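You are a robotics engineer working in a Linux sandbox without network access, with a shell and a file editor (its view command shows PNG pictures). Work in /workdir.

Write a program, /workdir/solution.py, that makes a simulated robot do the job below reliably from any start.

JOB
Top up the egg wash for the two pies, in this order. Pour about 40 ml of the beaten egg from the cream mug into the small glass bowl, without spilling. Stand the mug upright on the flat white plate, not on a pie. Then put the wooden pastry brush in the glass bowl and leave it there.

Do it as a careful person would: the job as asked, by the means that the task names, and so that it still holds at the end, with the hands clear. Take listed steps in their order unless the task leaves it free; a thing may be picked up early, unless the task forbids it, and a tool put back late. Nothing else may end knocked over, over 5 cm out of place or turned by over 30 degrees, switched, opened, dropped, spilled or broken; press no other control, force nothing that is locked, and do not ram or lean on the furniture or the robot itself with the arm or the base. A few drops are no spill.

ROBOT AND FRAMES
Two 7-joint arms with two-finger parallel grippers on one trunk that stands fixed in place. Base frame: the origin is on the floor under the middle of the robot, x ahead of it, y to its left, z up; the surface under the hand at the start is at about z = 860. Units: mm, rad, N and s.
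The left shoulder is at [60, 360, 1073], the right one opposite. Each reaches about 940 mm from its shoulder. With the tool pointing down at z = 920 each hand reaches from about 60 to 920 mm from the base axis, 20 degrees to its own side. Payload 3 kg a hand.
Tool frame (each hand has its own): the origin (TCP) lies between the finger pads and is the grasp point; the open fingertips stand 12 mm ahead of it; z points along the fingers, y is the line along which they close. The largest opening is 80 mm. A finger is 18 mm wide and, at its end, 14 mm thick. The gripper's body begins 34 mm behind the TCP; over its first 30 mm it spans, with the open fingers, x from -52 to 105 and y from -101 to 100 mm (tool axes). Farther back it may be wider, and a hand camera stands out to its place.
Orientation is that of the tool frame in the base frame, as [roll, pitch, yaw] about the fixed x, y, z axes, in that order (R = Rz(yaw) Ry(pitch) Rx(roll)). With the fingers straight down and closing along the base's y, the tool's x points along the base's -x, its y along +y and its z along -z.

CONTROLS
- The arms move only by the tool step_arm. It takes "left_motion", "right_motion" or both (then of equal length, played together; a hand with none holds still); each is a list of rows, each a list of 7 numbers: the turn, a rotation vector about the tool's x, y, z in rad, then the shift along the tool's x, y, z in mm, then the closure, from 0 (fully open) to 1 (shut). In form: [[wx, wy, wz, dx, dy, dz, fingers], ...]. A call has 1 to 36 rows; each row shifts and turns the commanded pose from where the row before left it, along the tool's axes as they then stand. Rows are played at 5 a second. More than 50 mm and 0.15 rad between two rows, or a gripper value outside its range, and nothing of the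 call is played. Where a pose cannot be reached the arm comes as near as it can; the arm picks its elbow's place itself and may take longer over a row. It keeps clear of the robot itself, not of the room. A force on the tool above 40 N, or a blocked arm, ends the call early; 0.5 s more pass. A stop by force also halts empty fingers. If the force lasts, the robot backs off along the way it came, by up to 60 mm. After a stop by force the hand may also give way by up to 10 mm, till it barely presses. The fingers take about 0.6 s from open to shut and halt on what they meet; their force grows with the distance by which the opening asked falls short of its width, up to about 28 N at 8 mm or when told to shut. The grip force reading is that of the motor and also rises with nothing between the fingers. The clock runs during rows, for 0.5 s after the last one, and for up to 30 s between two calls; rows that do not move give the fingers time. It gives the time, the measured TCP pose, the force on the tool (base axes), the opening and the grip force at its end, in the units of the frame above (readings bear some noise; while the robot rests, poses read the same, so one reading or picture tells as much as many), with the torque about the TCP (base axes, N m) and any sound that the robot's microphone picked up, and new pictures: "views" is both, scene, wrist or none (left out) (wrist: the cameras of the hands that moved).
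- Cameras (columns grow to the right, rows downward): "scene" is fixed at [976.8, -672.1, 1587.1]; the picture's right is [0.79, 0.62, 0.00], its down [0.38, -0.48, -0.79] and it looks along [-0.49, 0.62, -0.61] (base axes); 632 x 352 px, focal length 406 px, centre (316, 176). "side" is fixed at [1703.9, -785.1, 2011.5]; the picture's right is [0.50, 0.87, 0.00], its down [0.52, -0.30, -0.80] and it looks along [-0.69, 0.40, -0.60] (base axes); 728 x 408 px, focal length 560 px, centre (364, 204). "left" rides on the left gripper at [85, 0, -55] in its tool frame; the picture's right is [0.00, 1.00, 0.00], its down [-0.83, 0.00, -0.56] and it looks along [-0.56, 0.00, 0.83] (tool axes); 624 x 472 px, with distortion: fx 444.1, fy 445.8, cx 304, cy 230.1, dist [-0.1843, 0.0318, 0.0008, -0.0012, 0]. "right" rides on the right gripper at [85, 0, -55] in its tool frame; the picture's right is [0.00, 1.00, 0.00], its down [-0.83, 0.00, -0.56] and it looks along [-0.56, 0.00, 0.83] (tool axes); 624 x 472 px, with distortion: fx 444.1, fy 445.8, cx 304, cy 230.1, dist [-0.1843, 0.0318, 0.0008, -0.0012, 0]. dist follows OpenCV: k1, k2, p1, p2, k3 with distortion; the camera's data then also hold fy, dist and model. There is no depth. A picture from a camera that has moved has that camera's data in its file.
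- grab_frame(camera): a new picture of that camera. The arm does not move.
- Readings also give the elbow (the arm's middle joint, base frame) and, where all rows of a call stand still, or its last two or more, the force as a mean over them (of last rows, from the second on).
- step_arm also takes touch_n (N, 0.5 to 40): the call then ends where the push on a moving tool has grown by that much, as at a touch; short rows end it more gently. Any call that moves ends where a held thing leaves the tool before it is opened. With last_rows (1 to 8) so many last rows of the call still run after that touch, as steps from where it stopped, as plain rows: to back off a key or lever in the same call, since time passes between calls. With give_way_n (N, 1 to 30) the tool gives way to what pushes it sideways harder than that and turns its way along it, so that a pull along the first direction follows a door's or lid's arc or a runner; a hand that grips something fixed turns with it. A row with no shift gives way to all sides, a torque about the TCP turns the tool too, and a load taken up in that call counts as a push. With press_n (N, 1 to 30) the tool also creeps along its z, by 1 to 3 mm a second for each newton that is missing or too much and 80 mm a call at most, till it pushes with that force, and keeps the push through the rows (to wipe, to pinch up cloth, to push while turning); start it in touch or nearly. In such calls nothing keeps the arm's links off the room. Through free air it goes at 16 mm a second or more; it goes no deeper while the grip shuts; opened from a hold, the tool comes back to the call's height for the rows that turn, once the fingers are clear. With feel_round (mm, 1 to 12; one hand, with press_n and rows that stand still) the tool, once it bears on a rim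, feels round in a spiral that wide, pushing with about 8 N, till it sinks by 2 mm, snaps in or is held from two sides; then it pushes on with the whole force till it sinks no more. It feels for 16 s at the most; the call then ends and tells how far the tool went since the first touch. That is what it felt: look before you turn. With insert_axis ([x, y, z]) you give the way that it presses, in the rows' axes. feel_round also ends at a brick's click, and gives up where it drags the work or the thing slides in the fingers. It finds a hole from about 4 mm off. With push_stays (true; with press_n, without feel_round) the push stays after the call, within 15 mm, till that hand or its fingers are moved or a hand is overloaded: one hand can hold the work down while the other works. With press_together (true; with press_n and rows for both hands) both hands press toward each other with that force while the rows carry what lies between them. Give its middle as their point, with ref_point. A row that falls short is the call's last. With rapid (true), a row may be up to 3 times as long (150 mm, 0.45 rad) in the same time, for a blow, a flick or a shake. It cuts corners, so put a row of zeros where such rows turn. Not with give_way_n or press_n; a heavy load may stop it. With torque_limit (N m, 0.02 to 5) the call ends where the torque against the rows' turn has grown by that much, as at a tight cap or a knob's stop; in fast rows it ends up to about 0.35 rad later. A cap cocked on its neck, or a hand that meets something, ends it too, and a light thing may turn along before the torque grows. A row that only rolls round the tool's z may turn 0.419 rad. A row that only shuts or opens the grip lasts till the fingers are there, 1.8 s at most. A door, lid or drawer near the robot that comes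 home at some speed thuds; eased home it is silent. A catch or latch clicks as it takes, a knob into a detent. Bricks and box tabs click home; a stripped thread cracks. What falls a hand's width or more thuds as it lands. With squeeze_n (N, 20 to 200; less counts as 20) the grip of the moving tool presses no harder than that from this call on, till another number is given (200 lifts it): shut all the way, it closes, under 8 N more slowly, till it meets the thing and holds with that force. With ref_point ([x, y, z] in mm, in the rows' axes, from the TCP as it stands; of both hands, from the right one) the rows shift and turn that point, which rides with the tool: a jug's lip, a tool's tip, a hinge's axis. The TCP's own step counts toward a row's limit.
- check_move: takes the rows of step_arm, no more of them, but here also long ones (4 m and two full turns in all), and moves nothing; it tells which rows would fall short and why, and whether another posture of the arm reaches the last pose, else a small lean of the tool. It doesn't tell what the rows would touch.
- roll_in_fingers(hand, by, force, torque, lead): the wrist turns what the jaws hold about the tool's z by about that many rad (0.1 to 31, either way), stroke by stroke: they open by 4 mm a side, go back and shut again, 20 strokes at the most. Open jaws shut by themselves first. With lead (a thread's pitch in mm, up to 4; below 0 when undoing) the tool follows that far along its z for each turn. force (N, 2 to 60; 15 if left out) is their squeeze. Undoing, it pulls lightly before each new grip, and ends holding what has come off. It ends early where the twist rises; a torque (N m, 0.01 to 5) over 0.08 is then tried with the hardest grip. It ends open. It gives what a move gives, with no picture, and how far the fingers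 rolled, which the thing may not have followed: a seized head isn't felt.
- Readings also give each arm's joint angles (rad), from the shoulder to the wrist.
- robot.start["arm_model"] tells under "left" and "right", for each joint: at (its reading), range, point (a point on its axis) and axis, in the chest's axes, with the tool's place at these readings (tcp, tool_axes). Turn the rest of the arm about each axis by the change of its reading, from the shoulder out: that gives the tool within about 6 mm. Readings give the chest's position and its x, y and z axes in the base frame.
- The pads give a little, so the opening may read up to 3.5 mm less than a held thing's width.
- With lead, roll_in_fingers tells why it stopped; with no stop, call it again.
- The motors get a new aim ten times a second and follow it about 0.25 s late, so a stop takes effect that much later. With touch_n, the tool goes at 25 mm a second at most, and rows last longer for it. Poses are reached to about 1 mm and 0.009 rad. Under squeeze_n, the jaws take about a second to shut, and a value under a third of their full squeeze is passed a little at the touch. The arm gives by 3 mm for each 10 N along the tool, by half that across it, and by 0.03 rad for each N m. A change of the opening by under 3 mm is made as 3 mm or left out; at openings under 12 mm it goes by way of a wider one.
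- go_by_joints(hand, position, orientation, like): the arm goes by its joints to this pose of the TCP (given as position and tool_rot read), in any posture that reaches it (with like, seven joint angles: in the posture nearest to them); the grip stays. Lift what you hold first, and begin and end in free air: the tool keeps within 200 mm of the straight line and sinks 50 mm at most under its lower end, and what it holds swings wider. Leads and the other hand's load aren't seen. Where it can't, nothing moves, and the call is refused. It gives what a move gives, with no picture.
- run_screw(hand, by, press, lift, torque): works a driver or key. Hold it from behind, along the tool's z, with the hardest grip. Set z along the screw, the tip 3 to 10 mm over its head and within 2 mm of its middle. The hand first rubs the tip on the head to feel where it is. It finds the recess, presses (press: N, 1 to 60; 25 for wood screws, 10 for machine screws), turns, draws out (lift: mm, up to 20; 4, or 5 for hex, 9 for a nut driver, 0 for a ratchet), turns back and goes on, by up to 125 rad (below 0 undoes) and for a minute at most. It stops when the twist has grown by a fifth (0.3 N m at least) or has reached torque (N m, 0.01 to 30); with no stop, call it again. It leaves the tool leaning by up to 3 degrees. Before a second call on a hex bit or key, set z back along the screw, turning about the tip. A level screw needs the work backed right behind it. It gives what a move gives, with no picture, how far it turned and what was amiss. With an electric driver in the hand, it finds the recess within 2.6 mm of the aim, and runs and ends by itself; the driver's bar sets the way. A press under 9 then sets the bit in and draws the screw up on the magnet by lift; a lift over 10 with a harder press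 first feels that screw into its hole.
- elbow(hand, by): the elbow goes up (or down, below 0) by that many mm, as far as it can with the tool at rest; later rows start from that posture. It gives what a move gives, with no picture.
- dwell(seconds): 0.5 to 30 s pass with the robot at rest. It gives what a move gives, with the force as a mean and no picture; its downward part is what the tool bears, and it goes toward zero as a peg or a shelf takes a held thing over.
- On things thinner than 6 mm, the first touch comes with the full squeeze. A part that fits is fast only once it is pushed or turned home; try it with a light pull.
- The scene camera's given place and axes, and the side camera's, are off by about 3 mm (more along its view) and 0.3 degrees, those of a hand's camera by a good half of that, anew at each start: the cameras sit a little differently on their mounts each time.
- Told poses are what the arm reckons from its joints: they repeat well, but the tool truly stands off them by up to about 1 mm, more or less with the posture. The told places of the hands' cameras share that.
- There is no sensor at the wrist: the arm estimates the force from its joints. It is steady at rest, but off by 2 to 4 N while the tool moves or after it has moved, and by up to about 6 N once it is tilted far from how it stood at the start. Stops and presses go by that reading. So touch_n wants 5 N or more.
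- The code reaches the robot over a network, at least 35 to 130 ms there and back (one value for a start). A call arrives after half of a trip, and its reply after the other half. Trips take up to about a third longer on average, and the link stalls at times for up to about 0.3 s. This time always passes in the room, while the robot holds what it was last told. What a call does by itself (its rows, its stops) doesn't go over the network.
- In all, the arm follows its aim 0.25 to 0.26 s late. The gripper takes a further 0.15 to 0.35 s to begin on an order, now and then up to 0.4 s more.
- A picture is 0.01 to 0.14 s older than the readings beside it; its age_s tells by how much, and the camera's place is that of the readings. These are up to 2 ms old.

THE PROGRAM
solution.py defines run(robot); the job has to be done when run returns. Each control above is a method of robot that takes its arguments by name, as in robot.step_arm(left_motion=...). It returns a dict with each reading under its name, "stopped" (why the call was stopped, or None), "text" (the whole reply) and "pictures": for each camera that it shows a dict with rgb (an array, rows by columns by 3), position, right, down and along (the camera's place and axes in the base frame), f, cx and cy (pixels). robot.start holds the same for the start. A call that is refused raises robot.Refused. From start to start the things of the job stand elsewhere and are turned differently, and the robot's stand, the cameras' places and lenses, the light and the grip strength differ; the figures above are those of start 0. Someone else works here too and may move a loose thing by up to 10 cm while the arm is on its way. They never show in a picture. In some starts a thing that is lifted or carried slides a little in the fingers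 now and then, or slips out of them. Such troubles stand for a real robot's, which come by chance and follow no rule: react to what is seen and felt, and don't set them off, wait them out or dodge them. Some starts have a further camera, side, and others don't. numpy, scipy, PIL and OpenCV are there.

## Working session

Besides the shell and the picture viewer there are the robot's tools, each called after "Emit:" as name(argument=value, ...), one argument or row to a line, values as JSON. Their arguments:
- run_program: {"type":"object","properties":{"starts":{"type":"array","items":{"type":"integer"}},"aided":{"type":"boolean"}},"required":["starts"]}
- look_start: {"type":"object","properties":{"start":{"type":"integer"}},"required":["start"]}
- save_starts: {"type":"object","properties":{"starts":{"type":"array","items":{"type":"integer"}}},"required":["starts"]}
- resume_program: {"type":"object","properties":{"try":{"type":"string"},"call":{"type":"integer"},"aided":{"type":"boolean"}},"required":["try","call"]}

Start 0 reads:
time: 0.0
left_position: [485.2, 213.7, 1226.6]
left_tool_rot: [3.141, 0.001, -3.14]
left_ft_force: [0.0, 0.0, 0.0]
left_moment: [0.0, 0.0, 0.0]
left_finger_gap: 79.9
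left_grasp_force: 0.1
left_joint angles: [0.138, -0.351, 0.161, 2.039, 0.056, 1.449, 0.283]
left_elbow: [26.2, 351.0, 1398.1]
right_position: [489.7, -265.9, 1209.3]
right_tool_rot: [-3.141, 0.0, -3.14]
right_ft_force: [0.0, 0.0, 0.0]
right_moment: [0.0, 0.0, 0.0]
right_finger_gap: 79.9
right_grasp_force: 0.0
right_joint angles: [0.105, -0.382, 0.093, 2.114, 0.035, 1.41, 0.183]
right_elbow: [18.0, -357.1, 1397.1]
chest position: [0.0, -0.1, 1073.0]
chest axes: [[1.0, 0.0004, 0.0], [-0.0004, 1.0, 0.0], [0.0, 0.0, 1.0]]
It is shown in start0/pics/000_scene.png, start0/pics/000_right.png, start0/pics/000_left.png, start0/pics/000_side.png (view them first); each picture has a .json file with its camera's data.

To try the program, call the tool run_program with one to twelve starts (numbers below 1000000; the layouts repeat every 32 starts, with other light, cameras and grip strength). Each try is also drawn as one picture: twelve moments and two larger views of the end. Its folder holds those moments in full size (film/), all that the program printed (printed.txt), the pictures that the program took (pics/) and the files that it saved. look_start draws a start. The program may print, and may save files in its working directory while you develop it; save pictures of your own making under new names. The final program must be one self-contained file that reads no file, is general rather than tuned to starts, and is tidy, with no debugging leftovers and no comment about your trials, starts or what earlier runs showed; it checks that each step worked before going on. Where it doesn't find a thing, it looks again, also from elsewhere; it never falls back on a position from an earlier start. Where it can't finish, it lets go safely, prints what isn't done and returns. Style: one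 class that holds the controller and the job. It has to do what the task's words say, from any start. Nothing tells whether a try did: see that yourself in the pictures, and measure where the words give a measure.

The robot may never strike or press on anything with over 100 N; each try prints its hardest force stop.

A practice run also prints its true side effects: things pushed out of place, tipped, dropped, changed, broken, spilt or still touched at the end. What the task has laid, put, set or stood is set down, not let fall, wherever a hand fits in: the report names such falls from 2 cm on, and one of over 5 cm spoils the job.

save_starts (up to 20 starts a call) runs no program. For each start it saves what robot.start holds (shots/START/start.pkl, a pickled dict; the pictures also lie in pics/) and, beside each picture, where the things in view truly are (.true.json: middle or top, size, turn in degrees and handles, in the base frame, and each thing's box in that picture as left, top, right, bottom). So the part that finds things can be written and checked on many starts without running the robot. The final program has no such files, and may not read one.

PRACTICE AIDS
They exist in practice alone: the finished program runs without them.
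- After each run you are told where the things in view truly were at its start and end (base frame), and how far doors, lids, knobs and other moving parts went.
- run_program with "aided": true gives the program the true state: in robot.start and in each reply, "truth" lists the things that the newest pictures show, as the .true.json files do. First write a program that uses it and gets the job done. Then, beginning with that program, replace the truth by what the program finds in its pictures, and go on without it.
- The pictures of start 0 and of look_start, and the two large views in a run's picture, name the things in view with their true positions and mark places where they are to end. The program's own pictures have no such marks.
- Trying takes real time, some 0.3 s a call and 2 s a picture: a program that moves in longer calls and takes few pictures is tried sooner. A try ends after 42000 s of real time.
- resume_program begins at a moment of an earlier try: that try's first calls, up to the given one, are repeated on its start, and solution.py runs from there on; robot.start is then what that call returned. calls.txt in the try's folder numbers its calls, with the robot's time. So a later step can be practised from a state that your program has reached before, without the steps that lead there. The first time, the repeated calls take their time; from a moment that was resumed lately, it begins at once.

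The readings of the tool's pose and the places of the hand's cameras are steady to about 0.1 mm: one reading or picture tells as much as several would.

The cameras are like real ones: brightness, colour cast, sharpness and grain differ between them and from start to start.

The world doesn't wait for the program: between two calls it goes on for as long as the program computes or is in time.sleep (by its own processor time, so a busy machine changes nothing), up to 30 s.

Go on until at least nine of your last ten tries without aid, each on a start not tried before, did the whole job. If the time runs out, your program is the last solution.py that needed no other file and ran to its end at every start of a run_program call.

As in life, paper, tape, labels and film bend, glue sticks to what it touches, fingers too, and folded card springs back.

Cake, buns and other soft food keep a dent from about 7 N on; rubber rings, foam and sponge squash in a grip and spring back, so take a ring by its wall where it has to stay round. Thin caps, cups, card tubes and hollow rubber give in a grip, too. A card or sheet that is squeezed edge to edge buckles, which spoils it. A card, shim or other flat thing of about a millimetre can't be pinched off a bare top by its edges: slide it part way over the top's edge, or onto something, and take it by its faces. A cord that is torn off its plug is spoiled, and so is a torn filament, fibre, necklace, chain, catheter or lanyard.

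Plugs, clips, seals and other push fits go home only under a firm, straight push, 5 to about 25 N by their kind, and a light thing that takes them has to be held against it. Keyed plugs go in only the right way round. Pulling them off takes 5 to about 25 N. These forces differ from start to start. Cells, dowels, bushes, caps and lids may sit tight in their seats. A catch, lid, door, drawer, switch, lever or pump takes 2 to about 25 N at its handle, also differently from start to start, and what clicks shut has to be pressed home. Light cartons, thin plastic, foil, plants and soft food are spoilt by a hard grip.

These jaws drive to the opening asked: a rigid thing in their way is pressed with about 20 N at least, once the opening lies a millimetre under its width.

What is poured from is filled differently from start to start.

View /workdir/start0/pics/000_scene.png

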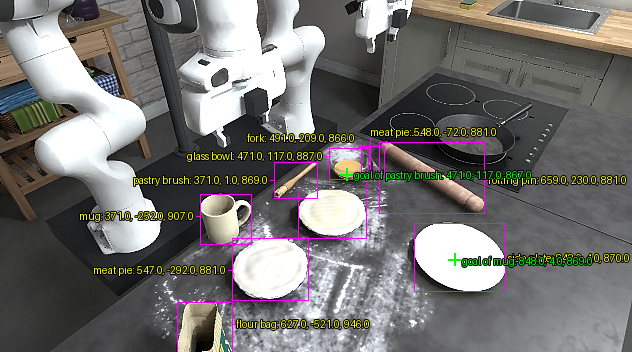

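View /workdir/start0/pics/000_right.png

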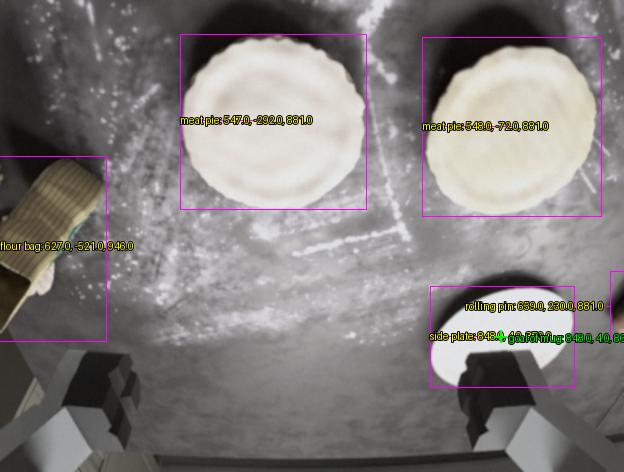

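View /workdir/start0/pics/000_left.png

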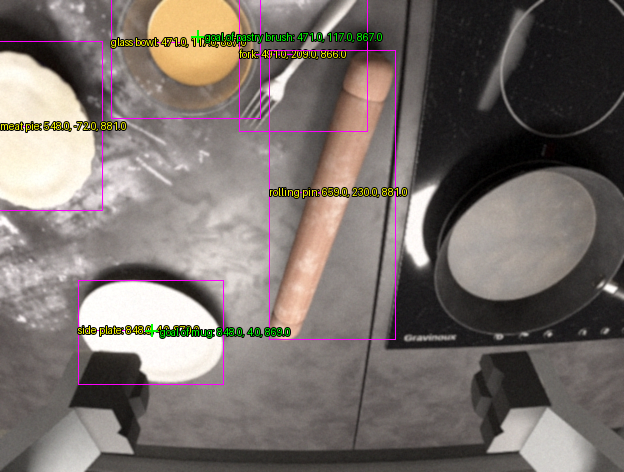

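View /workdir/start0/pics/000_side.png

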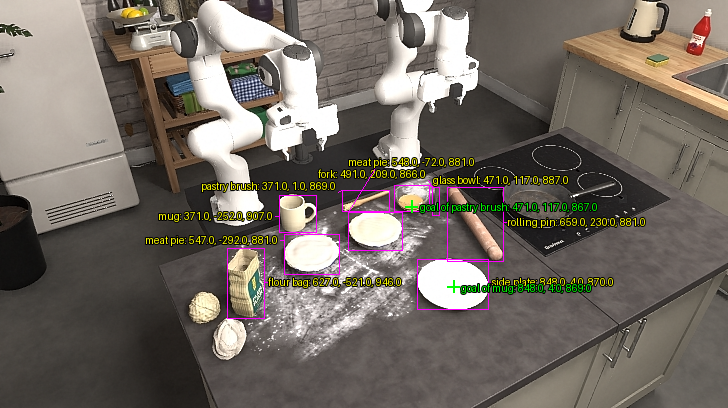

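```bash
cd /workdir; ls -laR . | head -50; for f in start0/pics/*.json; do echo $f; cat $f; echo; done; nproc; free -g; python3 -c "import numpy, scipy, cv2, PIL, sys; print(sys.version, numpy.__version__, scipy.__version__, cv2.__version__)"; pip list 2>/dev/null
```

```text
.:
total 16
drwxr-xr-x  4 agent agent 4096 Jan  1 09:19 .
drwxr-xr-x 22 root  root  4096 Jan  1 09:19 ..
drwxr-xr-x  2 agent agent 4096 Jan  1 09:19 pics
drwxr-xr-x  3 agent agent 4096 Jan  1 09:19 start0

./pics:
total 8
drwxr-xr-x 2 agent agent 4096 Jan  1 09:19 .
drwxr-xr-x 4 agent agent 4096 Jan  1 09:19 ..

./start0:
total 12
drwxr-xr-x 3 agent agent 4096 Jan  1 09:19 .
drwxr-xr-x 4 agent agent 4096 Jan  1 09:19 ..
drwxr-xr-x 2 agent agent 4096 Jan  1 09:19 pics

./start0/pics:
total 1632
drwxr-xr-x 2 agent agent   4096 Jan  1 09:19 .
drwxr-xr-x 3 agent agent   4096 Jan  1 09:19 ..
-rw-r--r-- 1 agent agent    273 Jan  1  1970 000_left.json
-rw-r--r-- 1 agent agent 431018 Jan  1  1970 000_left.png
-rw-r--r-- 1 agent agent    271 Jan  1  1970 000_right.json
-rw-r--r-- 1 agent agent 366912 Jan  1  1970 000_right.png
-rw-r--r-- 1 agent agent    196 Jan  1  1970 000_scene.json
-rw-r--r-- 1 agent agent 370142 Jan  1  1970 000_scene.png
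-rw-r--r-- 1 agent agent    192 Jan  1  1970 000_side.json
-rw-r--r-- 1 agent agent 470521 Jan  1  1970 000_side.png
start0/pics/000_left.json
{"position": [400.6, 214.0, 1281.5], "right": [-0.0021, 1.0, -0.0006], "down": [0.8262, 0.0021, 0.5633], "along": [0.5633, 0.0007, -0.8262], "f": 444.1, "cx": 304.0, "cy": 230.1, "fy": 445.8, "dist": [-0.1843, 0.0318, 0.0008, -0.0012, 0], "model": "radial", "age_s": 0.033}
start0/pics/000_right.json
{"position": [405.0, -266.5, 1265.3], "right": [-0.003, 1.0, -0.0004], "down": [0.827, 0.0028, 0.5622], "along": [0.5622, 0.0014, -0.827], "f": 444.1, "cx": 304.0, "cy": 230.1, "fy": 445.8, "dist": [-0.1843, 0.0318, 0.0008, -0.0012, 0], "model": "radial", "age_s": 0.034}
start0/pics/000_scene.json
{"position": [976.8, -672.1, 1587.1], "right": [0.7872, 0.6168, 0.0], "down": [0.3788, -0.4835, -0.7891], "along": [-0.4867, 0.6212, -0.6142], "f": 405.5, "cx": 316.0, "cy": 176.0, "age_s": 0.023}
start0/pics/000_side.json
{"position": [1703.9, -785.1, 2011.5], "right": [0.5011, 0.8654, 0.0], "down": [0.518, -0.3, -0.801], "along": [-0.6932, 0.4014, -0.5986], "f": 560.5, "cx": 364.0, "cy": 204.0, "age_s": 0.042}
2
               total        used        free      shared  buff/cache   available
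Mem:               3           0           3           0           0           3
Swap:              0           0           0
3.13.15 (main, Aug  5 2026, 12:25:43) [GCC 15.3.0] 2.3.5 1.16.1 4.12.0
```

Emit:
save_starts(
  starts=[0,1,2,3,4,5,6,7,8,9,10,11,12,13,14,15,16,17,18,19],
)

```text
shots/0: start.pkl, pics/000_scene.true.json, pics/000_right.true.json, pics/000_left.true.json, pics/000_side.true.json
shots/1: start.pkl, pics/000_scene.true.json, pics/000_right.true.json, pics/000_left.true.json, pics/000_side.true.json
shots/2: start.pkl, pics/000_scene.true.json, pics/000_right.true.json, pics/000_left.true.json, pics/000_side.true.json
shots/3: start.pkl, pics/000_scene.true.json, pics/000_right.true.json, pics/000_left.true.json, pics/000_side.true.json
shots/4: start.pkl, pics/000_scene.true.json, pics/000_right.true.json, pics/000_left.true.json, pics/000_side.true.json
shots/5: start.pkl, pics/000_scene.true.json, pics/000_right.true.json, pics/000_left.true.json, pics/000_side.true.json
shots/6: start.pkl, pics/000_scene.true.json, pics/000_right.true.json, pics/000_left.true.json, pics/000_side.true.json
shots/7: start.pkl, pics/000_scene.true.json, pics/000_right.true.json, pics/000_left.true.json, pics/000_side.true.json
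shots/8: start.pkl, pics/000_scene.true.json, pics/000_right.true.json, pics/000_left.true.json, pics/000_side.true.json
shots/9: start.pkl, pics/000_scene.true.json, pics/000_right.true.json, pics/000_left.true.json, pics/000_side.true.json
shots/10: start.pkl, pics/000_scene.true.json, pics/000_right.true.json, pics/000_left.true.json, pics/000_side.true.json
shots/11: start.pkl, pics/000_scene.true.json, pics/000_right.true.json, pics/000_left.true.json, pics/000_side.true.json
shots/12: start.pkl, pics/000_scene.true.json, pics/000_right.true.json, pics/000_left.true.json, pics/000_side.true.json
shots/13: start.pkl, pics/000_scene.true.json, pics/000_right.true.json, pics/000_left.true.json, pics/000_side.true.json
shots/14: start.pkl, pics/000_scene.true.json, pics/000_right.true.json, pics/000_left.true.json, pics/000_side.true.json
shots/15: start.pkl, pics/000_scene.true.json, pics/000_right.true.json, pics/000_left.true.json, pics/000_side.true.json
shots/16: start.pkl, pics/000_scene.true.json, pics/000_right.true.json, pics/000_left.true.json, pics/000_side.true.json
shots/17: start.pkl, pics/000_scene.true.json, pics/000_right.true.json, pics/000_left.true.json, pics/000_side.true.json
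shots/18: start.pkl, pics/000_scene.true.json, pics/000_right.true.json, pics/000_left.true.json, pics/000_side.true.json
shots/19: start.pkl, pics/000_scene.true.json, pics/000_right.true.json, pics/000_left.true.json, pics/000_side.true.json
```

```bash
cd /workdir; ls -R shots/0; cat shots/0/pics/000_scene.true.json; echo; cat shots/0/pics/000_side.true.json; python3 -c "
import pickle
d=pickle.load(open('shots/0/start.pkl','rb'))
for k,v in d.items():
    if k=='pictures':
        for c,p in v.items(): print(c,{a:(b if a!='rgb' else b.shape) for a,b in p.items()})
    else: print(k,repr(v))
"
```

```text
shots/0:
pics
start.pkl

shots/0/pics:
000_left.json
000_left.png
000_left.true.json
000_right.json
000_right.png
000_right.true.json
000_scene.json
000_scene.png
000_scene.true.json
000_side.json
000_side.png
000_side.true.json
{"time_s": 0.0, "things": [{"name": "mug", "centre": [371.0, -252.0, 907.0], "size": [116.0, 78.0, 95.0], "yaw": 63.0, "tilt": 0, "foot_top_z": [860.0, 955.0], "handles": [[396.0, -204.0, 915.0]], "box": [200, 194, 251, 244]}, {"name": "glass bowl", "centre": [471.0, 117.0, 887.0], "size": [114.0, 112.0, 55.0], "yaw": 90.0, "tilt": 0, "foot_top_z": [860.0, 915.0], "box": [329, 148, 370, 179]}, {"name": "side plate", "centre": [848.0, 4.0, 870.0], "size": [200.0, 197.0, 20.0], "yaw": -174.0, "tilt": 0, "foot_top_z": [860.0, 880.0], "box": [414, 223, 505, 291]}, {"name": "pastry brush", "centre": [371.0, 1.0, 869.0], "size": [185.0, 19.0, 20.0], "yaw": -87.0, "tilt": 18, "foot_top_z": [853.0, 884.0], "box": [274, 162, 317, 198]}, {"name": "meat pie", "centre": [547.0, -292.0, 881.0], "size": [159.0, 159.0, 43.0], "yaw": 90.0, "tilt": 0, "foot_top_z": [860.0, 903.0], "box": [232, 238, 308, 300]}, {"name": "fork", "centre": [491.0, 209.0, 866.0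], "size": [170.0, 24.0, 12.0], "yaw": -38.0, "tilt": 0, "foot_top_z": [860.0, 872.0], "box": [361, 146, 384, 177]}, {"name": "meat pie", "centre": [548.0, -72.0, 881.0], "size": [165.0, 165.0, 43.0], "yaw": 90.0, "tilt": 0, "foot_top_z": [860.0, 903.0], "box": [298, 189, 366, 238]}, {"name": "rolling pin", "centre": [659.0, 230.0, 881.0], "size": [360.0, 42.0, 42.0], "yaw": -15.0, "tilt": 8, "foot_top_z": [857.0, 904.0], "box": [379, 142, 484, 213]}, {"name": "flour bag", "centre": [627.0, -521.0, 946.0], "size": [98.0, 62.0, 173.0], "yaw": 134.0, "tilt": 0, "foot_top_z": [860.0, 1033.0], "box": [177, 302, 232, 352]}]}
{"time_s": 0.0, "things": [{"name": "mug", "centre": [371.0, -252.0, 907.0], "size": [116.0, 78.0, 95.0], "yaw": 63.0, "tilt": 0, "foot_top_z": [860.0, 955.0], "handles": [[396.0, -204.0, 915.0]], "box": [279, 195, 316, 232]}, {"name": "glass bowl", "centre": [471.0, 117.0, 887.0], "size": [114.0, 112.0, 55.0], "yaw": 90.0, "tilt": 0, "foot_top_z": [860.0, 915.0], "box": [394, 185, 429, 211]}, {"name": "side plate", "centre": [848.0, 4.0, 870.0], "size": [200.0, 197.0, 20.0], "yaw": -174.0, "tilt": 0, "foot_top_z": [860.0, 880.0], "box": [417, 259, 488, 309]}, {"name": "pastry brush", "centre": [371.0, 1.0, 869.0], "size": [185.0, 19.0, 20.0], "yaw": -87.0, "tilt": 18, "foot_top_z": [853.0, 884.0], "box": [342, 190, 389, 211]}, {"name": "meat pie", "centre": [547.0, -292.0, 881.0], "size": [159.0, 159.0, 43.0], "yaw": 90.0, "tilt": 0, "foot_top_z": [860.0, 903.0], "box": [284, 234, 339, 274]}, {"name": "fork", "centre": [491.0, 209.0, 866.0], "size": [170.0, 24.0, 12.0], "yaw": -38.0, "tilt": 0, "foot_top_z": [860.0, 872.0], "box": [432, 187, 439, 215]}, {"name": "meat pie", "centre": [548.0, -72.0, 881.0], "size": [165.0, 165.0, 43.0], "yaw": 90.0, "tilt":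 0, "foot_top_z": [860.0, 903.0], "box": [348, 212, 402, 250]}, {"name": "rolling pin", "centre": [659.0, 230.0, 881.0], "size": [360.0, 42.0, 42.0], "yaw": -15.0, "tilt": 8, "foot_top_z": [857.0, 904.0], "box": [447, 187, 503, 261]}, {"name": "flour bag", "centre": [627.0, -521.0, 946.0], "size": [98.0, 62.0, 173.0], "yaw": 134.0, "tilt": 0, "foot_top_z": [860.0, 1033.0], "box": [227, 248, 264, 318]}]}stopped None
text 'time: 0.0\nleft_position: [485.2, 213.7, 1226.6]\nleft_tool_rot: [3.141, 0.001, -3.14]\nleft_ft_force: [0.0, 0.0, 0.0]\nleft_moment: [0.0, 0.0, 0.0]\nleft_finger_gap: 79.9\nleft_grasp_force: 0.1\nleft_joint angles: [0.138, -0.351, 0.161, 2.039, 0.056, 1.449, 0.283]\nleft_elbow: [26.2, 351.0, 1398.1]\nright_position: [489.7, -265.9, 1209.3]\nright_tool_rot: [-3.141, 0.0, -3.14]\nright_ft_force: [0.0, 0.0, 0.0]\nright_moment: [0.0, 0.0, 0.0]\nright_finger_gap: 79.9\nright_grasp_force: 0.0\nright_joint angles: [0.105, -0.382, 0.093, 2.114, 0.035, 1.41, 0.183]\nright_elbow: [18.0, -357.1, 1397.1]\nchest position: [0.0, -0.1, 1073.0]\nchest axes: [[1.0, 0.0004, 0.0], [-0.0004, 1.0, 0.0], [0.0, 0.0, 1.0]]'
time 0.0
left_position [485.2, 213.7, 1226.6]
left_tool_rot [3.141, 0.001, -3.14]
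left_ft_force [0.0, 0.0, 0.0]
left_moment [0.0, 0.0, 0.0]
left_finger_gap 79.9
left_grasp_force 0.1
left_joint angles [0.138, -0.351, 0.161, 2.039, 0.056, 1.449, 0.283]
left_elbow [26.2, 351.0, 1398.1]
right_position [489.7, -265.9, 1209.3]
right_tool_rot [-3.141, 0.0, -3.14]
right_ft_force [0.0, 0.0, 0.0]
right_moment [0.0, 0.0, 0.0]
right_finger_gap 79.9
right_grasp_force 0.0
right_joint angles [0.105, -0.382, 0.093, 2.114, 0.035, 1.41, 0.183]
right_elbow [18.0, -357.1, 1397.1]
chest position [0.0, -0.1, 1073.0]
chest axes [[1.0, 0.0004, 0.0], [-0.0004, 1.0, 0.0], [0.0, 0.0, 1.0]]
scene {'position': array([ 976.8, -672.1, 1587.1]), 'right': array([0.7872, 0.6168, 0.    ]), 'down': array([ 0.3788, -0.4835, -0.7891]), 'along': array([-0.4867,  0.6212, -0.6142]), 'f': 405.5, 'cx': 316.0, 'cy': 176.0, 'age_s': 0.023, 'rgb': (352, 632, 3)}
right {'position': array([ 405. , -266.5, 1265.3]), 'right': array([-3.e-03,  1.e+00, -4.e-04]), 'down': array([0.827 , 0.0028, 0.5622]), 'along': array([ 0.5622,  0.0014, -0.827 ]), 'f': 444.1, 'cx': 304.0, 'cy': 230.1, 'fy': 445.8, 'dist': array([-0.1843,  0.0318,  0.0008, -0.0012,  0.    ]), 'model': 'radial', 'age_s': 0.034, 'rgb': (472, 624, 3)}
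left {'position': array([ 400.6,  214. , 1281.5]), 'right': array([-2.1e-03,  1.0e+00, -6.0e-04]), 'down': array([0.8262, 0.0021, 0.5633]), 'along': array([ 5.633e-01,  7.000e-04, -8.262e-01]), 'f': 444.1, 'cx': 304.0, 'cy': 230.1, 'fy': 445.8, 'dist': array([-0.1843,  0.0318,  0.0008, -0.0012,  0.    ]), 'model': 'radial', 'age_s': 0.033, 'rgb': (472, 624, 3)}
side {'position': array([1703.9, -785.1, 2011.5]), 'right': array([0.5011, 0.8654, 0.    ]), 'down': array([ 0.518, -0.3  , -0.801]), 'along': array([-0.6932,  0.4014, -0.5986]), 'f': 560.5, 'cx': 364.0, 'cy': 204.0, 'age_s': 0.042, 'rgb': (408, 728, 3)}
arm_model {'left': {'at': [0.13788, -0.35151, 0.16057, 2.03907, 0.05568, 1.44897, 0.28274], 'range': [[-2.86234, 2.86234], [-1.72788, 1.72788], [-2.86234, 2.86234], [0.10472, 3.03687], [-2.86234, 2.86234], [-0.57596, 3.12414], [-3.64774, 2.07694]], 'point': [[60.0, 360.0, 0.0], [60.0, 360.0, 0.0], [-47.8, 375.0, 296.7], [26.1, 351.4, 324.7], [400.5, 238.1, 360.3], [400.5, 238.1, 360.3], [485.1, 213.5, 253.4]], 'axis': [[0.0, 0.0, -1.0], [0.1374, 0.9905, 0.0], [0.3411, -0.0473, -0.9388], [0.2844, 0.9571, 0.0551], [-0.9535, 0.2764, 0.1204], [0.2784, 0.9605, -0.0002], [-0.001, 0.0005, 1.0]], 'slides': [False, False, False, False, False, False, False], 'tcp': [485.2, 213.5, 153.4], 'tool_axes': [[-1.0, -0.0006, -0.001], [-0.0006, 1.0, -0.0005], [0.001, -0.0005, -1.0]]}, 'right': {'at': [0.10385, -0.38205, 0.09268, 2.1129, 0.03473, 1.40953, 0.18274], 'range': [[-2.86234, 2.86234], [-1.72788, 1.72788], [-2.86234, 2.86234], [0.10472, 3.03687], [-2.86234, 2.86234], [-0.57596, 3.12414], [-3.64774, 2.07694]], 'point': [[60.0, -360.0, 0.0], [60.0, -360.0, 0.0], [-57.2, -372.2, 293.2], [17.8, -356.7, 323.8], [402.9, -282.0, 343.5], [402.9, -282.0, 343.5], [489.4, -265.9, 236.5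]], 'axis': [[0.0, 0.0, 1.0], [-0.1037, 0.9946, 0.0], [-0.3708, -0.0387, 0.9279], [-0.1886, 0.9815, -0.0345], [0.9703, 0.1808, -0.1607], [-0.1832, 0.9831, -0.0002], [-0.0002, -0.0002, -1.0]], 'slides': [False, False, False, False, False, False, False], 'tcp': [489.4, -266.0, 136.5], 'tool_axes': [[-1.0, -0.0015, 0.0002], [-0.0015, 1.0, -0.0002], [-0.0002, -0.0002, -1.0]]}}
```

Emit:
save_starts(
  starts=[20,21,22,23,24,25,26,27,28,29,30,31,32,33,34,35,36,37,38,39],
)

```text
shots/20: start.pkl, pics/000_scene.true.json, pics/000_right.true.json, pics/000_left.true.json, pics/000_side.true.json
shots/21: start.pkl, pics/000_scene.true.json, pics/000_right.true.json, pics/000_left.true.json, pics/000_side.true.json
shots/22: start.pkl, pics/000_scene.true.json, pics/000_right.true.json, pics/000_left.true.json, pics/000_side.true.json
shots/23: start.pkl, pics/000_scene.true.json, pics/000_right.true.json, pics/000_left.true.json, pics/000_side.true.json
shots/24: start.pkl, pics/000_scene.true.json, pics/000_right.true.json, pics/000_left.true.json, pics/000_side.true.json
shots/25: start.pkl, pics/000_scene.true.json, pics/000_right.true.json, pics/000_left.true.json, pics/000_side.true.json
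shots/26: start.pkl, pics/000_scene.true.json, pics/000_right.true.json, pics/000_left.true.json, pics/000_side.true.json
shots/27: start.pkl, pics/000_scene.true.json, pics/000_right.true.json, pics/000_left.true.json, pics/000_side.true.json
shots/28: start.pkl, pics/000_scene.true.json, pics/000_right.true.json, pics/000_left.true.json, pics/000_side.true.json
shots/29: start.pkl, pics/000_scene.true.json, pics/000_right.true.json, pics/000_left.true.json, pics/000_side.true.json
shots/30: start.pkl, pics/000_scene.true.json, pics/000_right.true.json, pics/000_left.true.json, pics/000_side.true.json
shots/31: start.pkl, pics/000_scene.true.json, pics/000_right.true.json, pics/000_left.true.json, pics/000_side.true.json
shots/32: start.pkl, pics/000_scene.true.json, pics/000_right.true.json, pics/000_left.true.json, pics/000_side.true.json
shots/33: start.pkl, pics/000_scene.true.json, pics/000_right.true.json, pics/000_left.true.json, pics/000_side.true.json
shots/34: start.pkl, pics/000_scene.true.json, pics/000_right.true.json, pics/000_left.true.json, pics/000_side.true.json
shots/35: start.pkl, pics/000_scene.true.json, pics/000_right.true.json, pics/000_left.true.json, pics/000_side.true.json
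shots/36: start.pkl, pics/000_scene.true.json, pics/000_right.true.json, pics/000_left.true.json, pics/000_side.true.json
shots/37: start.pkl, pics/000_scene.true.json, pics/000_right.true.json, pics/000_left.true.json, pics/000_side.true.json
shots/38: start.pkl, pics/000_scene.true.json, pics/000_right.true.json, pics/000_left.true.json, pics/000_side.true.json
shots/39: start.pkl, pics/000_scene.true.json, pics/000_right.true.json, pics/000_left.true.json, pics/000_side.true.json
```

```bash
cd /workdir; cat > tab.py <<'E'
import json,glob,pickle,os,sys
for s in sorted(int(x) for x in os.listdir('shots')):
    th={}
    for f in sorted(glob.glob(f'shots/{s}/pics/*.true.json')):
        for t in json.load(open(f))['things']:
            th[(t['name'],tuple(t['centre']))]=t
    d=pickle.load(open(f'shots/{s}/start.pkl','rb'))
    cams=[k for k in d if isinstance(d[k],dict) and 'rgb' in d[k]] or list(d['pictures'])
    print(s,cams,'chest',d['chest position'],d['chest axes'][0],'scene',d['scene']['position'] if 'scene' in d else d['pictures']['scene']['position'])
    for k,t in sorted(th.items()):
        if t['name'] in('mug','glass bowl','side plate','pastry brush'):
            print('    ',t['name'],t['centre'],t['size'],t['yaw'],t['foot_top_z'],t.get('handles',''))
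E
python3 tab.py | head -170
```

```text
0 ['scene', 'right', 'left', 'side'] chest [0.0, -0.1, 1073.0] [1.0, 0.0004, 0.0] scene [ 976.8 -672.1 1587.1]
     glass bowl [471.0, 117.0, 887.0] [114.0, 112.0, 55.0] 90.0 [860.0, 915.0] 
     mug [371.0, -252.0, 907.0] [116.0, 78.0, 95.0] 63.0 [860.0, 955.0] [[396.0, -204.0, 915.0]]
     pastry brush [371.0, 1.0, 869.0] [185.0, 19.0, 20.0] -87.0 [853.0, 884.0] 
     side plate [848.0, 4.0, 870.0] [200.0, 197.0, 20.0] -174.0 [860.0, 880.0] 
1 ['scene', 'right', 'left', 'side'] chest [0.1, -0.0, 1073.1] [1.0, 0.0004, 0.0] scene [ 211.  -680.6 1749.2]
     glass bowl [371.0, 167.0, 887.0] [114.0, 112.0, 55.0] 90.0 [860.0, 915.0] 
     mug [260.0, -199.0, 907.0] [116.0, 78.0, 95.0] 87.0 [860.0, 955.0] [[263.0, -146.0, 915.0]]
     pastry brush [271.0, 51.0, 869.0] [185.0, 19.0, 20.0] -87.0 [853.0, 884.0] 
     side plate [758.0, -133.0, 870.0] [200.0, 197.0, 20.0] -16.0 [860.0, 880.0] 
2 ['scene', 'right', 'left', 'side'] chest [0.0, -0.0, 1072.9] [1.0, 0.0004, 0.0] scene [1139.6   74.2 1848.5]
     glass bowl [421.0, 167.0, 887.0] [114.0, 112.0, 55.0] 90.0 [860.0, 915.0] 
     mug [328.0, -209.0, 907.0] [116.0, 78.0, 95.0] 152.0 [860.0, 955.0] [[280.0, -184.0, 915.0]]
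     pastry brush [321.0, 51.0, 869.0] [185.0, 19.0, 20.0] -87.0 [853.0, 884.0] 
     side plate [867.0, -157.0, 870.0] [200.0, 197.0, 20.0] 179.0 [860.0, 880.0] 
3 ['scene', 'right', 'left', 'side'] chest [-0.1, 0.0, 1073.1] [1.0, 0.0004, 0.0] scene [ 334.4  763.3 1578.4]
     glass bowl [371.0, 167.0, 887.0] [114.0, 112.0, 55.0] 90.0 [860.0, 915.0] 
     mug [278.0, -158.0, 907.0] [116.0, 78.0, 95.0] -116.0 [860.0, 955.0] [[255.0, -206.0, 915.0]]
     pastry brush [271.0, 51.0, 869.0] [185.0, 19.0, 20.0] -87.0 [853.0, 884.0] 
     side plate [720.0, 46.0, 870.0] [200.0, 197.0, 20.0] 82.0 [860.0, 880.0] 
4 ['scene', 'right', 'left', 'side'] chest [-0.2, 0.0, 1073.1] [1.0, 0.0004, 0.0] scene [1085.2 -389.5 1807.3]
     glass bowl [421.0, 117.0, 887.0] [114.0, 112.0, 55.0] 90.0 [860.0, 915.0] 
     mug [330.0, -238.0, 907.0] [116.0, 78.0, 95.0] 157.0 [860.0, 955.0] [[281.0, -216.0, 915.0]]
     pastry brush [321.0, 1.0, 869.0] [185.0, 19.0, 20.0] -87.0 [853.0, 884.0] 
     side plate [805.0, -195.0, 870.0] [200.0, 197.0, 20.0] 133.0 [860.0, 880.0] 
5 ['scene', 'right', 'left', 'side'] chest [0.0, 0.1, 1073.0] [1.0, 0.0004, 0.0] scene [1595.8 -272.8 1774.4]
     glass bowl [471.0, 67.0, 887.0] [114.0, 112.0, 55.0] 90.0 [860.0, 915.0] 
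     mug [369.0, -366.0, 907.0] [116.0, 78.0, 95.0] 114.0 [860.0, 955.0] [[347.0, -317.0, 915.0]]
     pastry brush [371.0, -49.0, 869.0] [185.0, 19.0, 20.0] -87.0 [853.0, 884.0] 
     side plate [858.0, -75.0, 870.0] [200.0, 197.0, 20.0] -102.0 [860.0, 880.0] 
6 ['scene', 'right', 'left', 'side'] chest [-0.0, 0.1, 1073.1] [1.0, 0.0, 0.0] scene [1275.4  353.1 1671.9]
     glass bowl [471.0, 167.0, 887.0] [114.0, 112.0, 55.0] 90.0 [860.0, 915.0] 
     mug [376.0, -175.0, 907.0] [116.0, 78.0, 95.0] -162.0 [860.0, 955.0] [[325.0, -192.0, 915.0]]
     pastry brush [371.0, 51.0, 869.0] [185.0, 19.0, 20.0] -87.0 [853.0, 884.0] 
     side plate [884.0, -57.0, 870.0] [200.0, 197.0, 20.0] 37.0 [860.0, 880.0] 
7 ['scene', 'right', 'left', 'side'] chest [-0.1, -0.1, 1073.0] [1.0, 0.0004, 0.0] scene [1003.2 -615.8 1711.6]
     glass bowl [471.0, 67.0, 887.0] [114.0, 112.0, 55.0] 90.0 [860.0, 915.0] 
     mug [374.0, -242.0, 907.0] [116.0, 78.0, 95.0] -132.0 [860.0, 955.0] [[338.0, -282.0, 915.0]]
     pastry brush [371.0, -49.0, 869.0] [185.0, 19.0, 20.0] -87.0 [853.0, 884.0] 
     side plate [813.0, -168.0, 870.0] [200.0, 197.0, 20.0] 142.0 [860.0, 880.0] 
8 ['scene', 'right', 'left', 'side'] chest [0.1, 0.0, 1072.9] [1.0, 0.0, 0.0] scene [1277.8  660.7 1817.9]
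     glass bowl [421.0, 117.0, 887.0] [114.0, 112.0, 55.0] 90.0 [860.0, 915.0] 
     mug [326.0, -320.0, 907.0] [116.0, 78.0, 95.0] -33.0 [860.0, 955.0] [[370.0, -349.0, 915.0]]
     pastry brush [321.0, 1.0, 869.0] [185.0, 19.0, 20.0] -87.0 [853.0, 884.0] 
     side plate [823.0, -209.0, 870.0] [200.0, 197.0, 20.0] -17.0 [860.0, 880.0] 
9 ['scene', 'right', 'left', 'side'] chest [-0.0, 0.1, 1073.1] [1.0, 0.0004, 0.0] scene [ 938.7  381.  1714.8]
     glass bowl [471.0, 117.0, 887.0] [114.0, 112.0, 55.0] 90.0 [860.0, 915.0] 
     mug [379.0, -300.0, 907.0] [116.0, 78.0, 95.0] -126.0 [860.0, 955.0] [[347.0, -343.0, 915.0]]
     pastry brush [371.0, 1.0, 869.0] [185.0, 19.0, 20.0] -87.0 [853.0, 884.0] 
     side plate [808.0, -71.0, 870.0] [200.0, 197.0, 20.0] -106.0 [860.0, 880.0] 
10 ['scene', 'right', 'left', 'side'] chest [0.0, 0.0, 1073.1] [1.0, 0.0004, 0.0] scene [1037.8  -54.4 1799.8]
     glass bowl [421.0, 117.0, 887.0] [114.0, 112.0, 55.0] 90.0 [860.0, 915.0] 
     mug [326.0, -170.0, 907.0] [116.0, 78.0, 95.0] 151.0 [860.0, 955.0] [[279.0, -145.0, 915.0]]
     pastry brush [321.0, 1.0, 869.0] [185.0, 19.0, 20.0] -87.0 [853.0, 884.0] 
     side plate [794.0, -24.0, 870.0] [200.0, 197.0, 20.0] -93.0 [860.0, 880.0] 
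11 ['scene', 'right', 'left', 'side'] chest [0.0, 0.1, 1072.9] [1.0, 0.0004, 0.0] scene [1179.  -205.3 1687.8]
     glass bowl [471.0, 117.0, 887.0] [114.0, 112.0, 55.0] 90.0 [860.0, 915.0] 
     mug [379.0, -294.0, 907.0] [116.0, 78.0, 95.0] -37.0 [860.0, 955.0] [[422.0, -327.0, 915.0]]
     pastry brush [371.0, 1.0, 869.0] [185.0, 19.0, 20.0] -87.0 [853.0, 884.0] 
     side plate [792.0, -177.0, 870.0] [200.0, 197.0, 20.0] -89.0 [860.0, 880.0] 
12 ['scene', 'right', 'left', 'side'] chest [-0.0, -0.1, 1073.0] [1.0, 0.0, 0.0] scene [1300.5  -46.4 1711.7]
     glass bowl [421.0, 117.0, 887.0] [114.0, 112.0, 55.0] 90.0 [860.0, 915.0] 
     mug [339.0, -182.0, 907.0] [116.0, 78.0, 95.0] -96.0 [860.0, 955.0] [[334.0, -235.0, 915.0]]
     pastry brush [321.0, 1.0, 869.0] [185.0, 19.0, 20.0] -87.0 [853.0, 884.0] 
     side plate [878.0, -92.0, 870.0] [200.0, 197.0, 20.0] 24.0 [860.0, 880.0] 
13 ['scene', 'right', 'left', 'side'] chest [0.1, -0.1, 1072.8] [1.0, 0.0004, 0.0] scene [1116.3 -436.9 1701.9]
     glass bowl [471.0, 117.0, 887.0] [114.0, 112.0, 55.0] 90.0 [860.0, 915.0] 
     mug [378.0, -313.0, 907.0] [116.0, 78.0, 95.0] 144.0 [860.0, 955.0] [[334.0, -282.0, 915.0]]
     pastry brush [371.0, 1.0, 869.0] [185.0, 19.0, 20.0] -87.0 [853.0, 884.0] 
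     side plate [830.0, -150.0, 870.0] [200.0, 197.0, 20.0] -7.0 [860.0, 880.0] 
14 ['scene', 'right', 'left', 'side'] chest [-0.1, 0.0, 1073.0] [1.0, 0.0, 0.0] scene [ 349.8  686.9 1598.3]
     glass bowl [471.0, 117.0, 887.0] [114.0, 112.0, 55.0] 90.0 [860.0, 915.0] 
     mug [371.0, -286.0, 907.0] [116.0, 78.0, 95.0] -6.0 [860.0, 955.0] [[425.0, -291.0, 915.0]]
     pastry brush [371.0, 1.0, 869.0] [185.0, 19.0, 20.0] -87.0 [853.0, 884.0] 
     side plate [850.0, -63.0, 870.0] [200.0, 197.0, 20.0] -31.0 [860.0, 880.0] 
15 ['scene', 'right', 'left', 'side'] chest [0.1, 0.1, 1073.0] [1.0, 0.0, 0.0] scene [1235.  -190.7 1625.6]
     glass bowl [421.0, 117.0, 887.0] [114.0, 112.0, 55.0] 90.0 [860.0, 915.0] 
     mug [333.0, -270.0, 907.0] [116.0, 78.0, 95.0] 37.0 [860.0, 955.0] [[376.0, -238.0, 915.0]]
     pastry brush [321.0, 1.0, 869.0] [185.0, 19.0, 20.0] -87.0 [853.0, 884.0] 
     side plate [754.0, -186.0, 870.0] [200.0, 197.0, 20.0] 108.0 [860.0, 880.0] 
16 ['scene', 'right', 'left', 'side'] chest [-0.0, 0.1, 1072.9] [1.0, 0.0, 0.0] scene [1085.1 -176.  1789.7]
     glass bowl [471.0, 117.0, 887.0] [114.0, 112.0, 55.0] 90.0 [860.0, 915.0] 
     mug [383.0, -198.0, 907.0] [116.0, 78.0, 95.0] -73.0 [860.0, 955.0] [[399.0, -249.0, 915.0]]
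     pastry brush [371.0, 1.0, 869.0] [185.0, 19.0, 20.0] -87.0 [853.0, 884.0] 
     side plate [799.0, -87.0, 870.0] [200.0, 197.0, 20.0] -109.0 [860.0, 880.0] 
17 ['scene', 'right', 'left', 'side'] chest [-0.0, -0.0, 1073.0] [1.0, 0.0, 0.0] scene [1225.5  216.9 2090.2]
     glass bowl [371.0, 117.0, 887.0] [114.0, 112.0, 55.0] 90.0 [860.0, 915.0] 
     mug [271.0, -208.0, 907.0] [116.0, 78.0, 95.0] 178.0 [860.0, 955.0] [[218.0, -206.0, 915.0]]
     pastry brush [271.0, 1.0, 869.0] [185.0, 19.0, 20.0] -87.0 [853.0, 884.0] 
     side plate [764.0, -22.0, 870.0] [200.0, 197.0, 20.0] -38.0 [860.0, 880.0] 
18 ['scene', 'right', 'left', 'side'] chest [-0.1, 0.0, 1072.9] [1.0, 0.0004, 0.0] scene [1612.7  179.9 1799.8]
     glass bowl [471.0, 117.0, 887.0] [114.0, 112.0, 55.0] 90.0 [860.0, 915.0] 
     mug [372.0, -235.0, 907.0] [116.0, 78.0, 95.0] 173.0 [860.0, 955.0] [[319.0, -228.0, 915.0]]
     pastry brush [371.0, 1.0, 869.0] [185.0, 19.0, 20.0] -87.0 [853.0, 884.0] 
     side plate [910.0, -13.0, 870.0] [200.0, 197.0, 20.0] -174.0 [860.0, 880.0] 
19 ['scene', 'right', 'left', 'side'] chest [0.1, 0.1, 1073.0] [1.0, 0.0004, 0.0] scene [1013.7  247.8 1840.4]
     glass bowl [421.0, 117.0, 887.0] [114.0, 112.0, 55.0] 90.0 [860.0, 915.0] 
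     mug [340.0, -198.0, 907.0] [116.0, 78.0, 95.0] 115.0 [860.0, 955.0] [[317.0, -149.0, 915.0]]
     pastry brush [321.0, 1.0, 869.0] [185.0, 19.0, 20.0] -87.0 [853.0, 884.0] 
     side plate [845.0, -67.0, 870.0] [200.0, 197.0, 20.0] -82.0 [860.0, 880.0] 
20 ['scene', 'right', 'left', 'side'] chest [-0.0, -0.2, 1072.9] [1.0, 0.0004, 0.0] scene [1386.4  -43.4 1591.2]
     glass bowl [471.0, 167.0, 887.0] [114.0, 112.0, 55.0] 90.0 [860.0, 915.0] 
     mug [386.0, -179.0, 907.0] [116.0, 78.0, 95.0] 62.0 [860.0, 955.0] [[411.0, -131.0, 915.0]]
     pastry brush [371.0, 51.0, 869.0] [185.0, 19.0, 20.0] -87.0 [853.0, 884.0] 
     side plate [914.0, -20.0, 870.0] [200.0, 197.0, 20.0] 12.0 [860.0, 880.0] 
21 ['scene', 'right', 'left', 'side'] chest [0.0, -0.1, 1073.1] [1.0, 0.0, 0.0] scene [ 991.  -669.7 1759. ]
     glass bowl [471.0, 117.0, 887.0] [114.0, 112.0, 55.0] 90.0 [860.0, 915.0] 
     mug [377.0, -361.0, 907.0] [116.0, 78.0, 95.0] -6.0 [860.0, 955.0] [[430.0, -366.0, 915.0]]
     pastry brush [371.0, 1.0, 869.0] [185.0, 19.0, 20.0] -87.0 [853.0, 884.0] 
     side plate [897.0, -171.0, 870.0] [200.0, 197.0, 20.0] -47.0 [860.0, 880.0] 
22 ['scene', 'right', 'left', 'side'] chest [-0.1, 0.0, 1072.9] [1.0, 0.0, 0.0] scene [1103.4  115.  1757.4]
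     glass bowl [421.0, 117.0, 887.0] [114.0, 112.0, 55.0] 90.0 [860.0, 915.0] 
     mug [329.0, -279.0, 907.0] [116.0, 78.0, 95.0] 164.0 [860.0, 955.0] [[278.0, -264.0, 915.0]]
     pastry brush [321.0, 1.0, 869.0] [185.0, 19.0, 20.0] -87.0 [853.0, 884.0] 
     side plate [798.0, -97.0, 870.0] [200.0, 197.0, 20.0] 18.0 [860.0, 880.0] 
23 ['scene', 'right', 'left', 'side'] chest [0.1, -0.0, 1073.0] [1.0, 0.0, 0.0] scene [1493.5   60.8 1941.7]
     glass bowl [421.0, 117.0, 887.0] [114.0, 112.0, 55.0] 90.0 [860.0, 915.0] 
     mug [314.0, -180.0, 907.0] [116.0, 78.0, 95.0] -82.0 [860.0, 955.0] [[321.0, -233.0, 915.0]]
     pastry brush [321.0, 1.0, 869.0] [185.0, 19.0, 20.0] -87.0 [853.0, 884.0] 
     side plate [852.0, -22.0, 870.0] [200.0, 197.0, 20.0] 162.0 [860.0, 880.0] 
24 ['scene', 'right', 'left', 'side'] chest [0.0, 0.0, 1073.1] [1.0, 0.0004, 0.0] scene [1057.1  226.5 1874.2]
     glass bowl [421.0, 117.0, 887.0] [114.0, 112.0, 55.0] 90.0 [860.0, 915.0] 
     mug [326.0, -237.0, 907.0] [116.0, 78.0, 95.0] 57.0 [860.0, 955.0] [[355.0, -192.0, 915.0]]
     pastry brush [321.0, 1.0, 869.0] [185.0, 19.0, 20.0] -87.0 [853.0, 884.0] 
     side plate [871.0, -128.0, 870.0] [200.0, 197.0, 20.0] -33.0 [860.0, 880.0] 
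25 ['scene', 'right', 'left', 'side'] chest [0.2, -0.0, 1073.0] [1.0, 0.0, 0.0] scene [ 593.   721.2 1524. ]
     glass bowl [421.0, 67.0, 887.0] [114.0, 112.0, 55.0] 90.0 [860.0, 915.0] 
     mug [322.0, -216.0, 907.0] [116.0, 78.0, 95.0] 13.0 [860.0, 955.0] [[375.0, -204.0, 915.0]]
     pastry brush [321.0, -49.0, 869.0] [185.0, 19.0, 20.0] -87.0 [853.0, 884.0] 
     side plate [763.0, -136.0, 870.0] [200.0, 197.0, 20.0] 164.0 [860.0, 880.0] 
26 ['scene', 'right', 'left', 'side'] chest [-0.1, -0.2, 1073.1] [1.0, 0.0004, 0.0] scene [1328.4  214.8 1974.7]
     glass bowl [421.0, 67.0, 887.0] [114.0, 112.0, 55.0] 90.0 [860.0, 915.0] 
     mug [322.0, -264.0, 907.0] [116.0, 78.0, 95.0] -109.0 [860.0, 955.0] [[304.0, -314.0, 915.0]]
     pastry brush [321.0, -49.0, 869.0] [185.0, 19.0, 20.0] -87.0 [853.0, 884.0] 
     side plate [785.0, -171.0, 870.0] [200.0, 197.0, 20.0] 81.0 [860.0, 880.0] 
27 ['scene', 'right', 'left', 'side'] chest [-0.1, 0.1, 1073.1] [1.0, 0.0, 0.0] scene [ 533.9  611.8 1687.2]
     glass bowl [421.0, 67.0, 887.0] [114.0, 112.0, 55.0] 90.0 [860.0, 915.0] 
     mug [311.0, -229.0, 907.0] [116.0, 78.0, 95.0] 93.0 [860.0, 955.0] [[308.0, -176.0, 915.0]]
     pastry brush [321.0, -49.0, 869.0] [185.0, 19.0, 20.0] -87.0 [853.0, 884.0] 
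     side plate [764.0, -261.0, 870.0] [200.0, 197.0, 20.0] 156.0 [860.0, 880.0] 
28 ['scene', 'right', 'left', 'side'] chest [0.1, 0.0, 1073.0] [1.0, 0.0, 0.0] scene [ 267.4 -796.4 1540.5]
     glass bowl [471.0, 167.0, 887.0] [114.0, 112.0, 55.0] 90.0 [860.0, 915.0] 
     mug [362.0, -301.0, 907.0] [116.0, 78.0, 95.0] 82.0 [860.0, 955.0] [[370.0, -248.0, 915.0]]
     pastry brush [371.0, 51.0, 869.0] [185.0, 19.0, 20.0] -87.0 [853.0, 884.0] 
     side plate [768.0, 55.0, 870.0] [200.0, 197.0, 20.0] 102.0 [860.0, 880.0] 
29 ['scene', 'right', 'left', 'side'] chest [0.1, -0.0, 1073.0] [1.0, 0.0004, 0.0] scene [1302.    47.6 2086.8]
     glass bowl [421.0, 167.0, 887.0] [114.0, 112.0, 55.0] 90.0 [860.0, 915.0] 
     mug [328.0, -181.0, 907.0] [116.0, 78.0, 95.0] -128.0 [860.0, 955.0] [[296.0, -223.0, 915.0]]
     pastry brush [321.0, 51.0, 869.0] [185.0, 19.0, 20.0] -87.0 [853.0, 884.0] 
     side plate [827.0, -69.0, 870.0] [200.0, 197.0, 20.0] 178.0 [860.0, 880.0] 
30 ['scene', 'right', 'left', 'side'] chest [0.0, -0.1, 1072.8] [1.0, 0.0, 0.0] scene [1224.3 -206.1 1661.9]
     glass bowl [421.0, 117.0, 887.0] [114.0, 112.0, 55.0] 90.0 [860.0, 915.0] 
     mug [309.0, -318.0, 907.0] [116.0, 78.0, 95.0] -93.0 [860.0, 955.0] [[306.0, -371.0, 915.0]]
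     pastry brush [321.0, 1.0, 869.0] [185.0, 19.0, 20.0] -87.0 [853.0, 884.0] 
     side plate [792.0, -93.0, 870.0] [200.0, 197.0, 20.0] 131.0 [860.0, 880.0] 
31 ['scene', 'right', 'left', 'side'] chest [0.0, 0.0, 1072.8] [1.0, 0.0, 0.0] scene [1134.2  114.7 1591.4]
     glass bowl [421.0, 117.0, 887.0] [114.0, 112.0, 55.0] 90.0 [860.0, 915.0] 
     mug [324.0, -215.0, 907.0] [116.0, 78.0, 95.0] -118.0 [860.0, 955.0] [[298.0, -263.0, 915.0]]
     pastry brush [321.0, 1.0, 869.0] [185.0, 19.0, 20.0] -87.0 [853.0, 884.0] 
     side plate [711.0, 26.0, 870.0] [200.0, 197.0, 20.0] 84.0 [860.0, 880.0] 
32 ['scene', 'right', 'left', 'side'] chest [-0.2, 0.0, 1073.0] [1.0, 0.0004, 0.0] scene [1115.5  134.5 1772.9]
     glass bowl [471.0, 117.0, 887.0] [114.0, 112.0, 55.0] 90.0 [860.0, 915.0] 
     mug [371.0, -252.0, 907.0] [116.0, 78.0, 95.0] 63.0 [860.0, 955.0] [[396.0, -204.0, 915.0]]
     pastry brush [371.0, 1.0, 869.0] [185.0, 19.0, 20.0] -87.0 [853.0, 884.0] 
     side plate [848.0, 4.0, 870.0] [200.0, 197.0, 20.0] -174.0 [860.0, 880.0] 
33 ['scene', 'right', 'left', 'side'] chest [0.2, 0.0, 1073.0] [1.0, 0.0, 0.0] scene [1213.8  -27.5 1679.1]
     glass bowl [371.0, 167.0, 887.0] [114.0, 112.0, 55.0] 90.0 [860.0, 915.0] 
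     mug [260.0, -199.0, 907.0] [116.0, 78.0, 95.0] 87.0 [860.0, 955.0] [[263.0, -146.0, 915.0]]
     pastry brush [271.0, 51.0, 869.0] [185.0, 19.0, 20.0] -87.0 [853.0, 884.0] 
     side plate [758.0, -133.0, 870.0] [200.0, 197.0, 20.0] -16.0 [860.0, 880.0] Exception ignored on flushing sys.stdout:
BrokenPipeError: [Errno 32] Broken pipe
```

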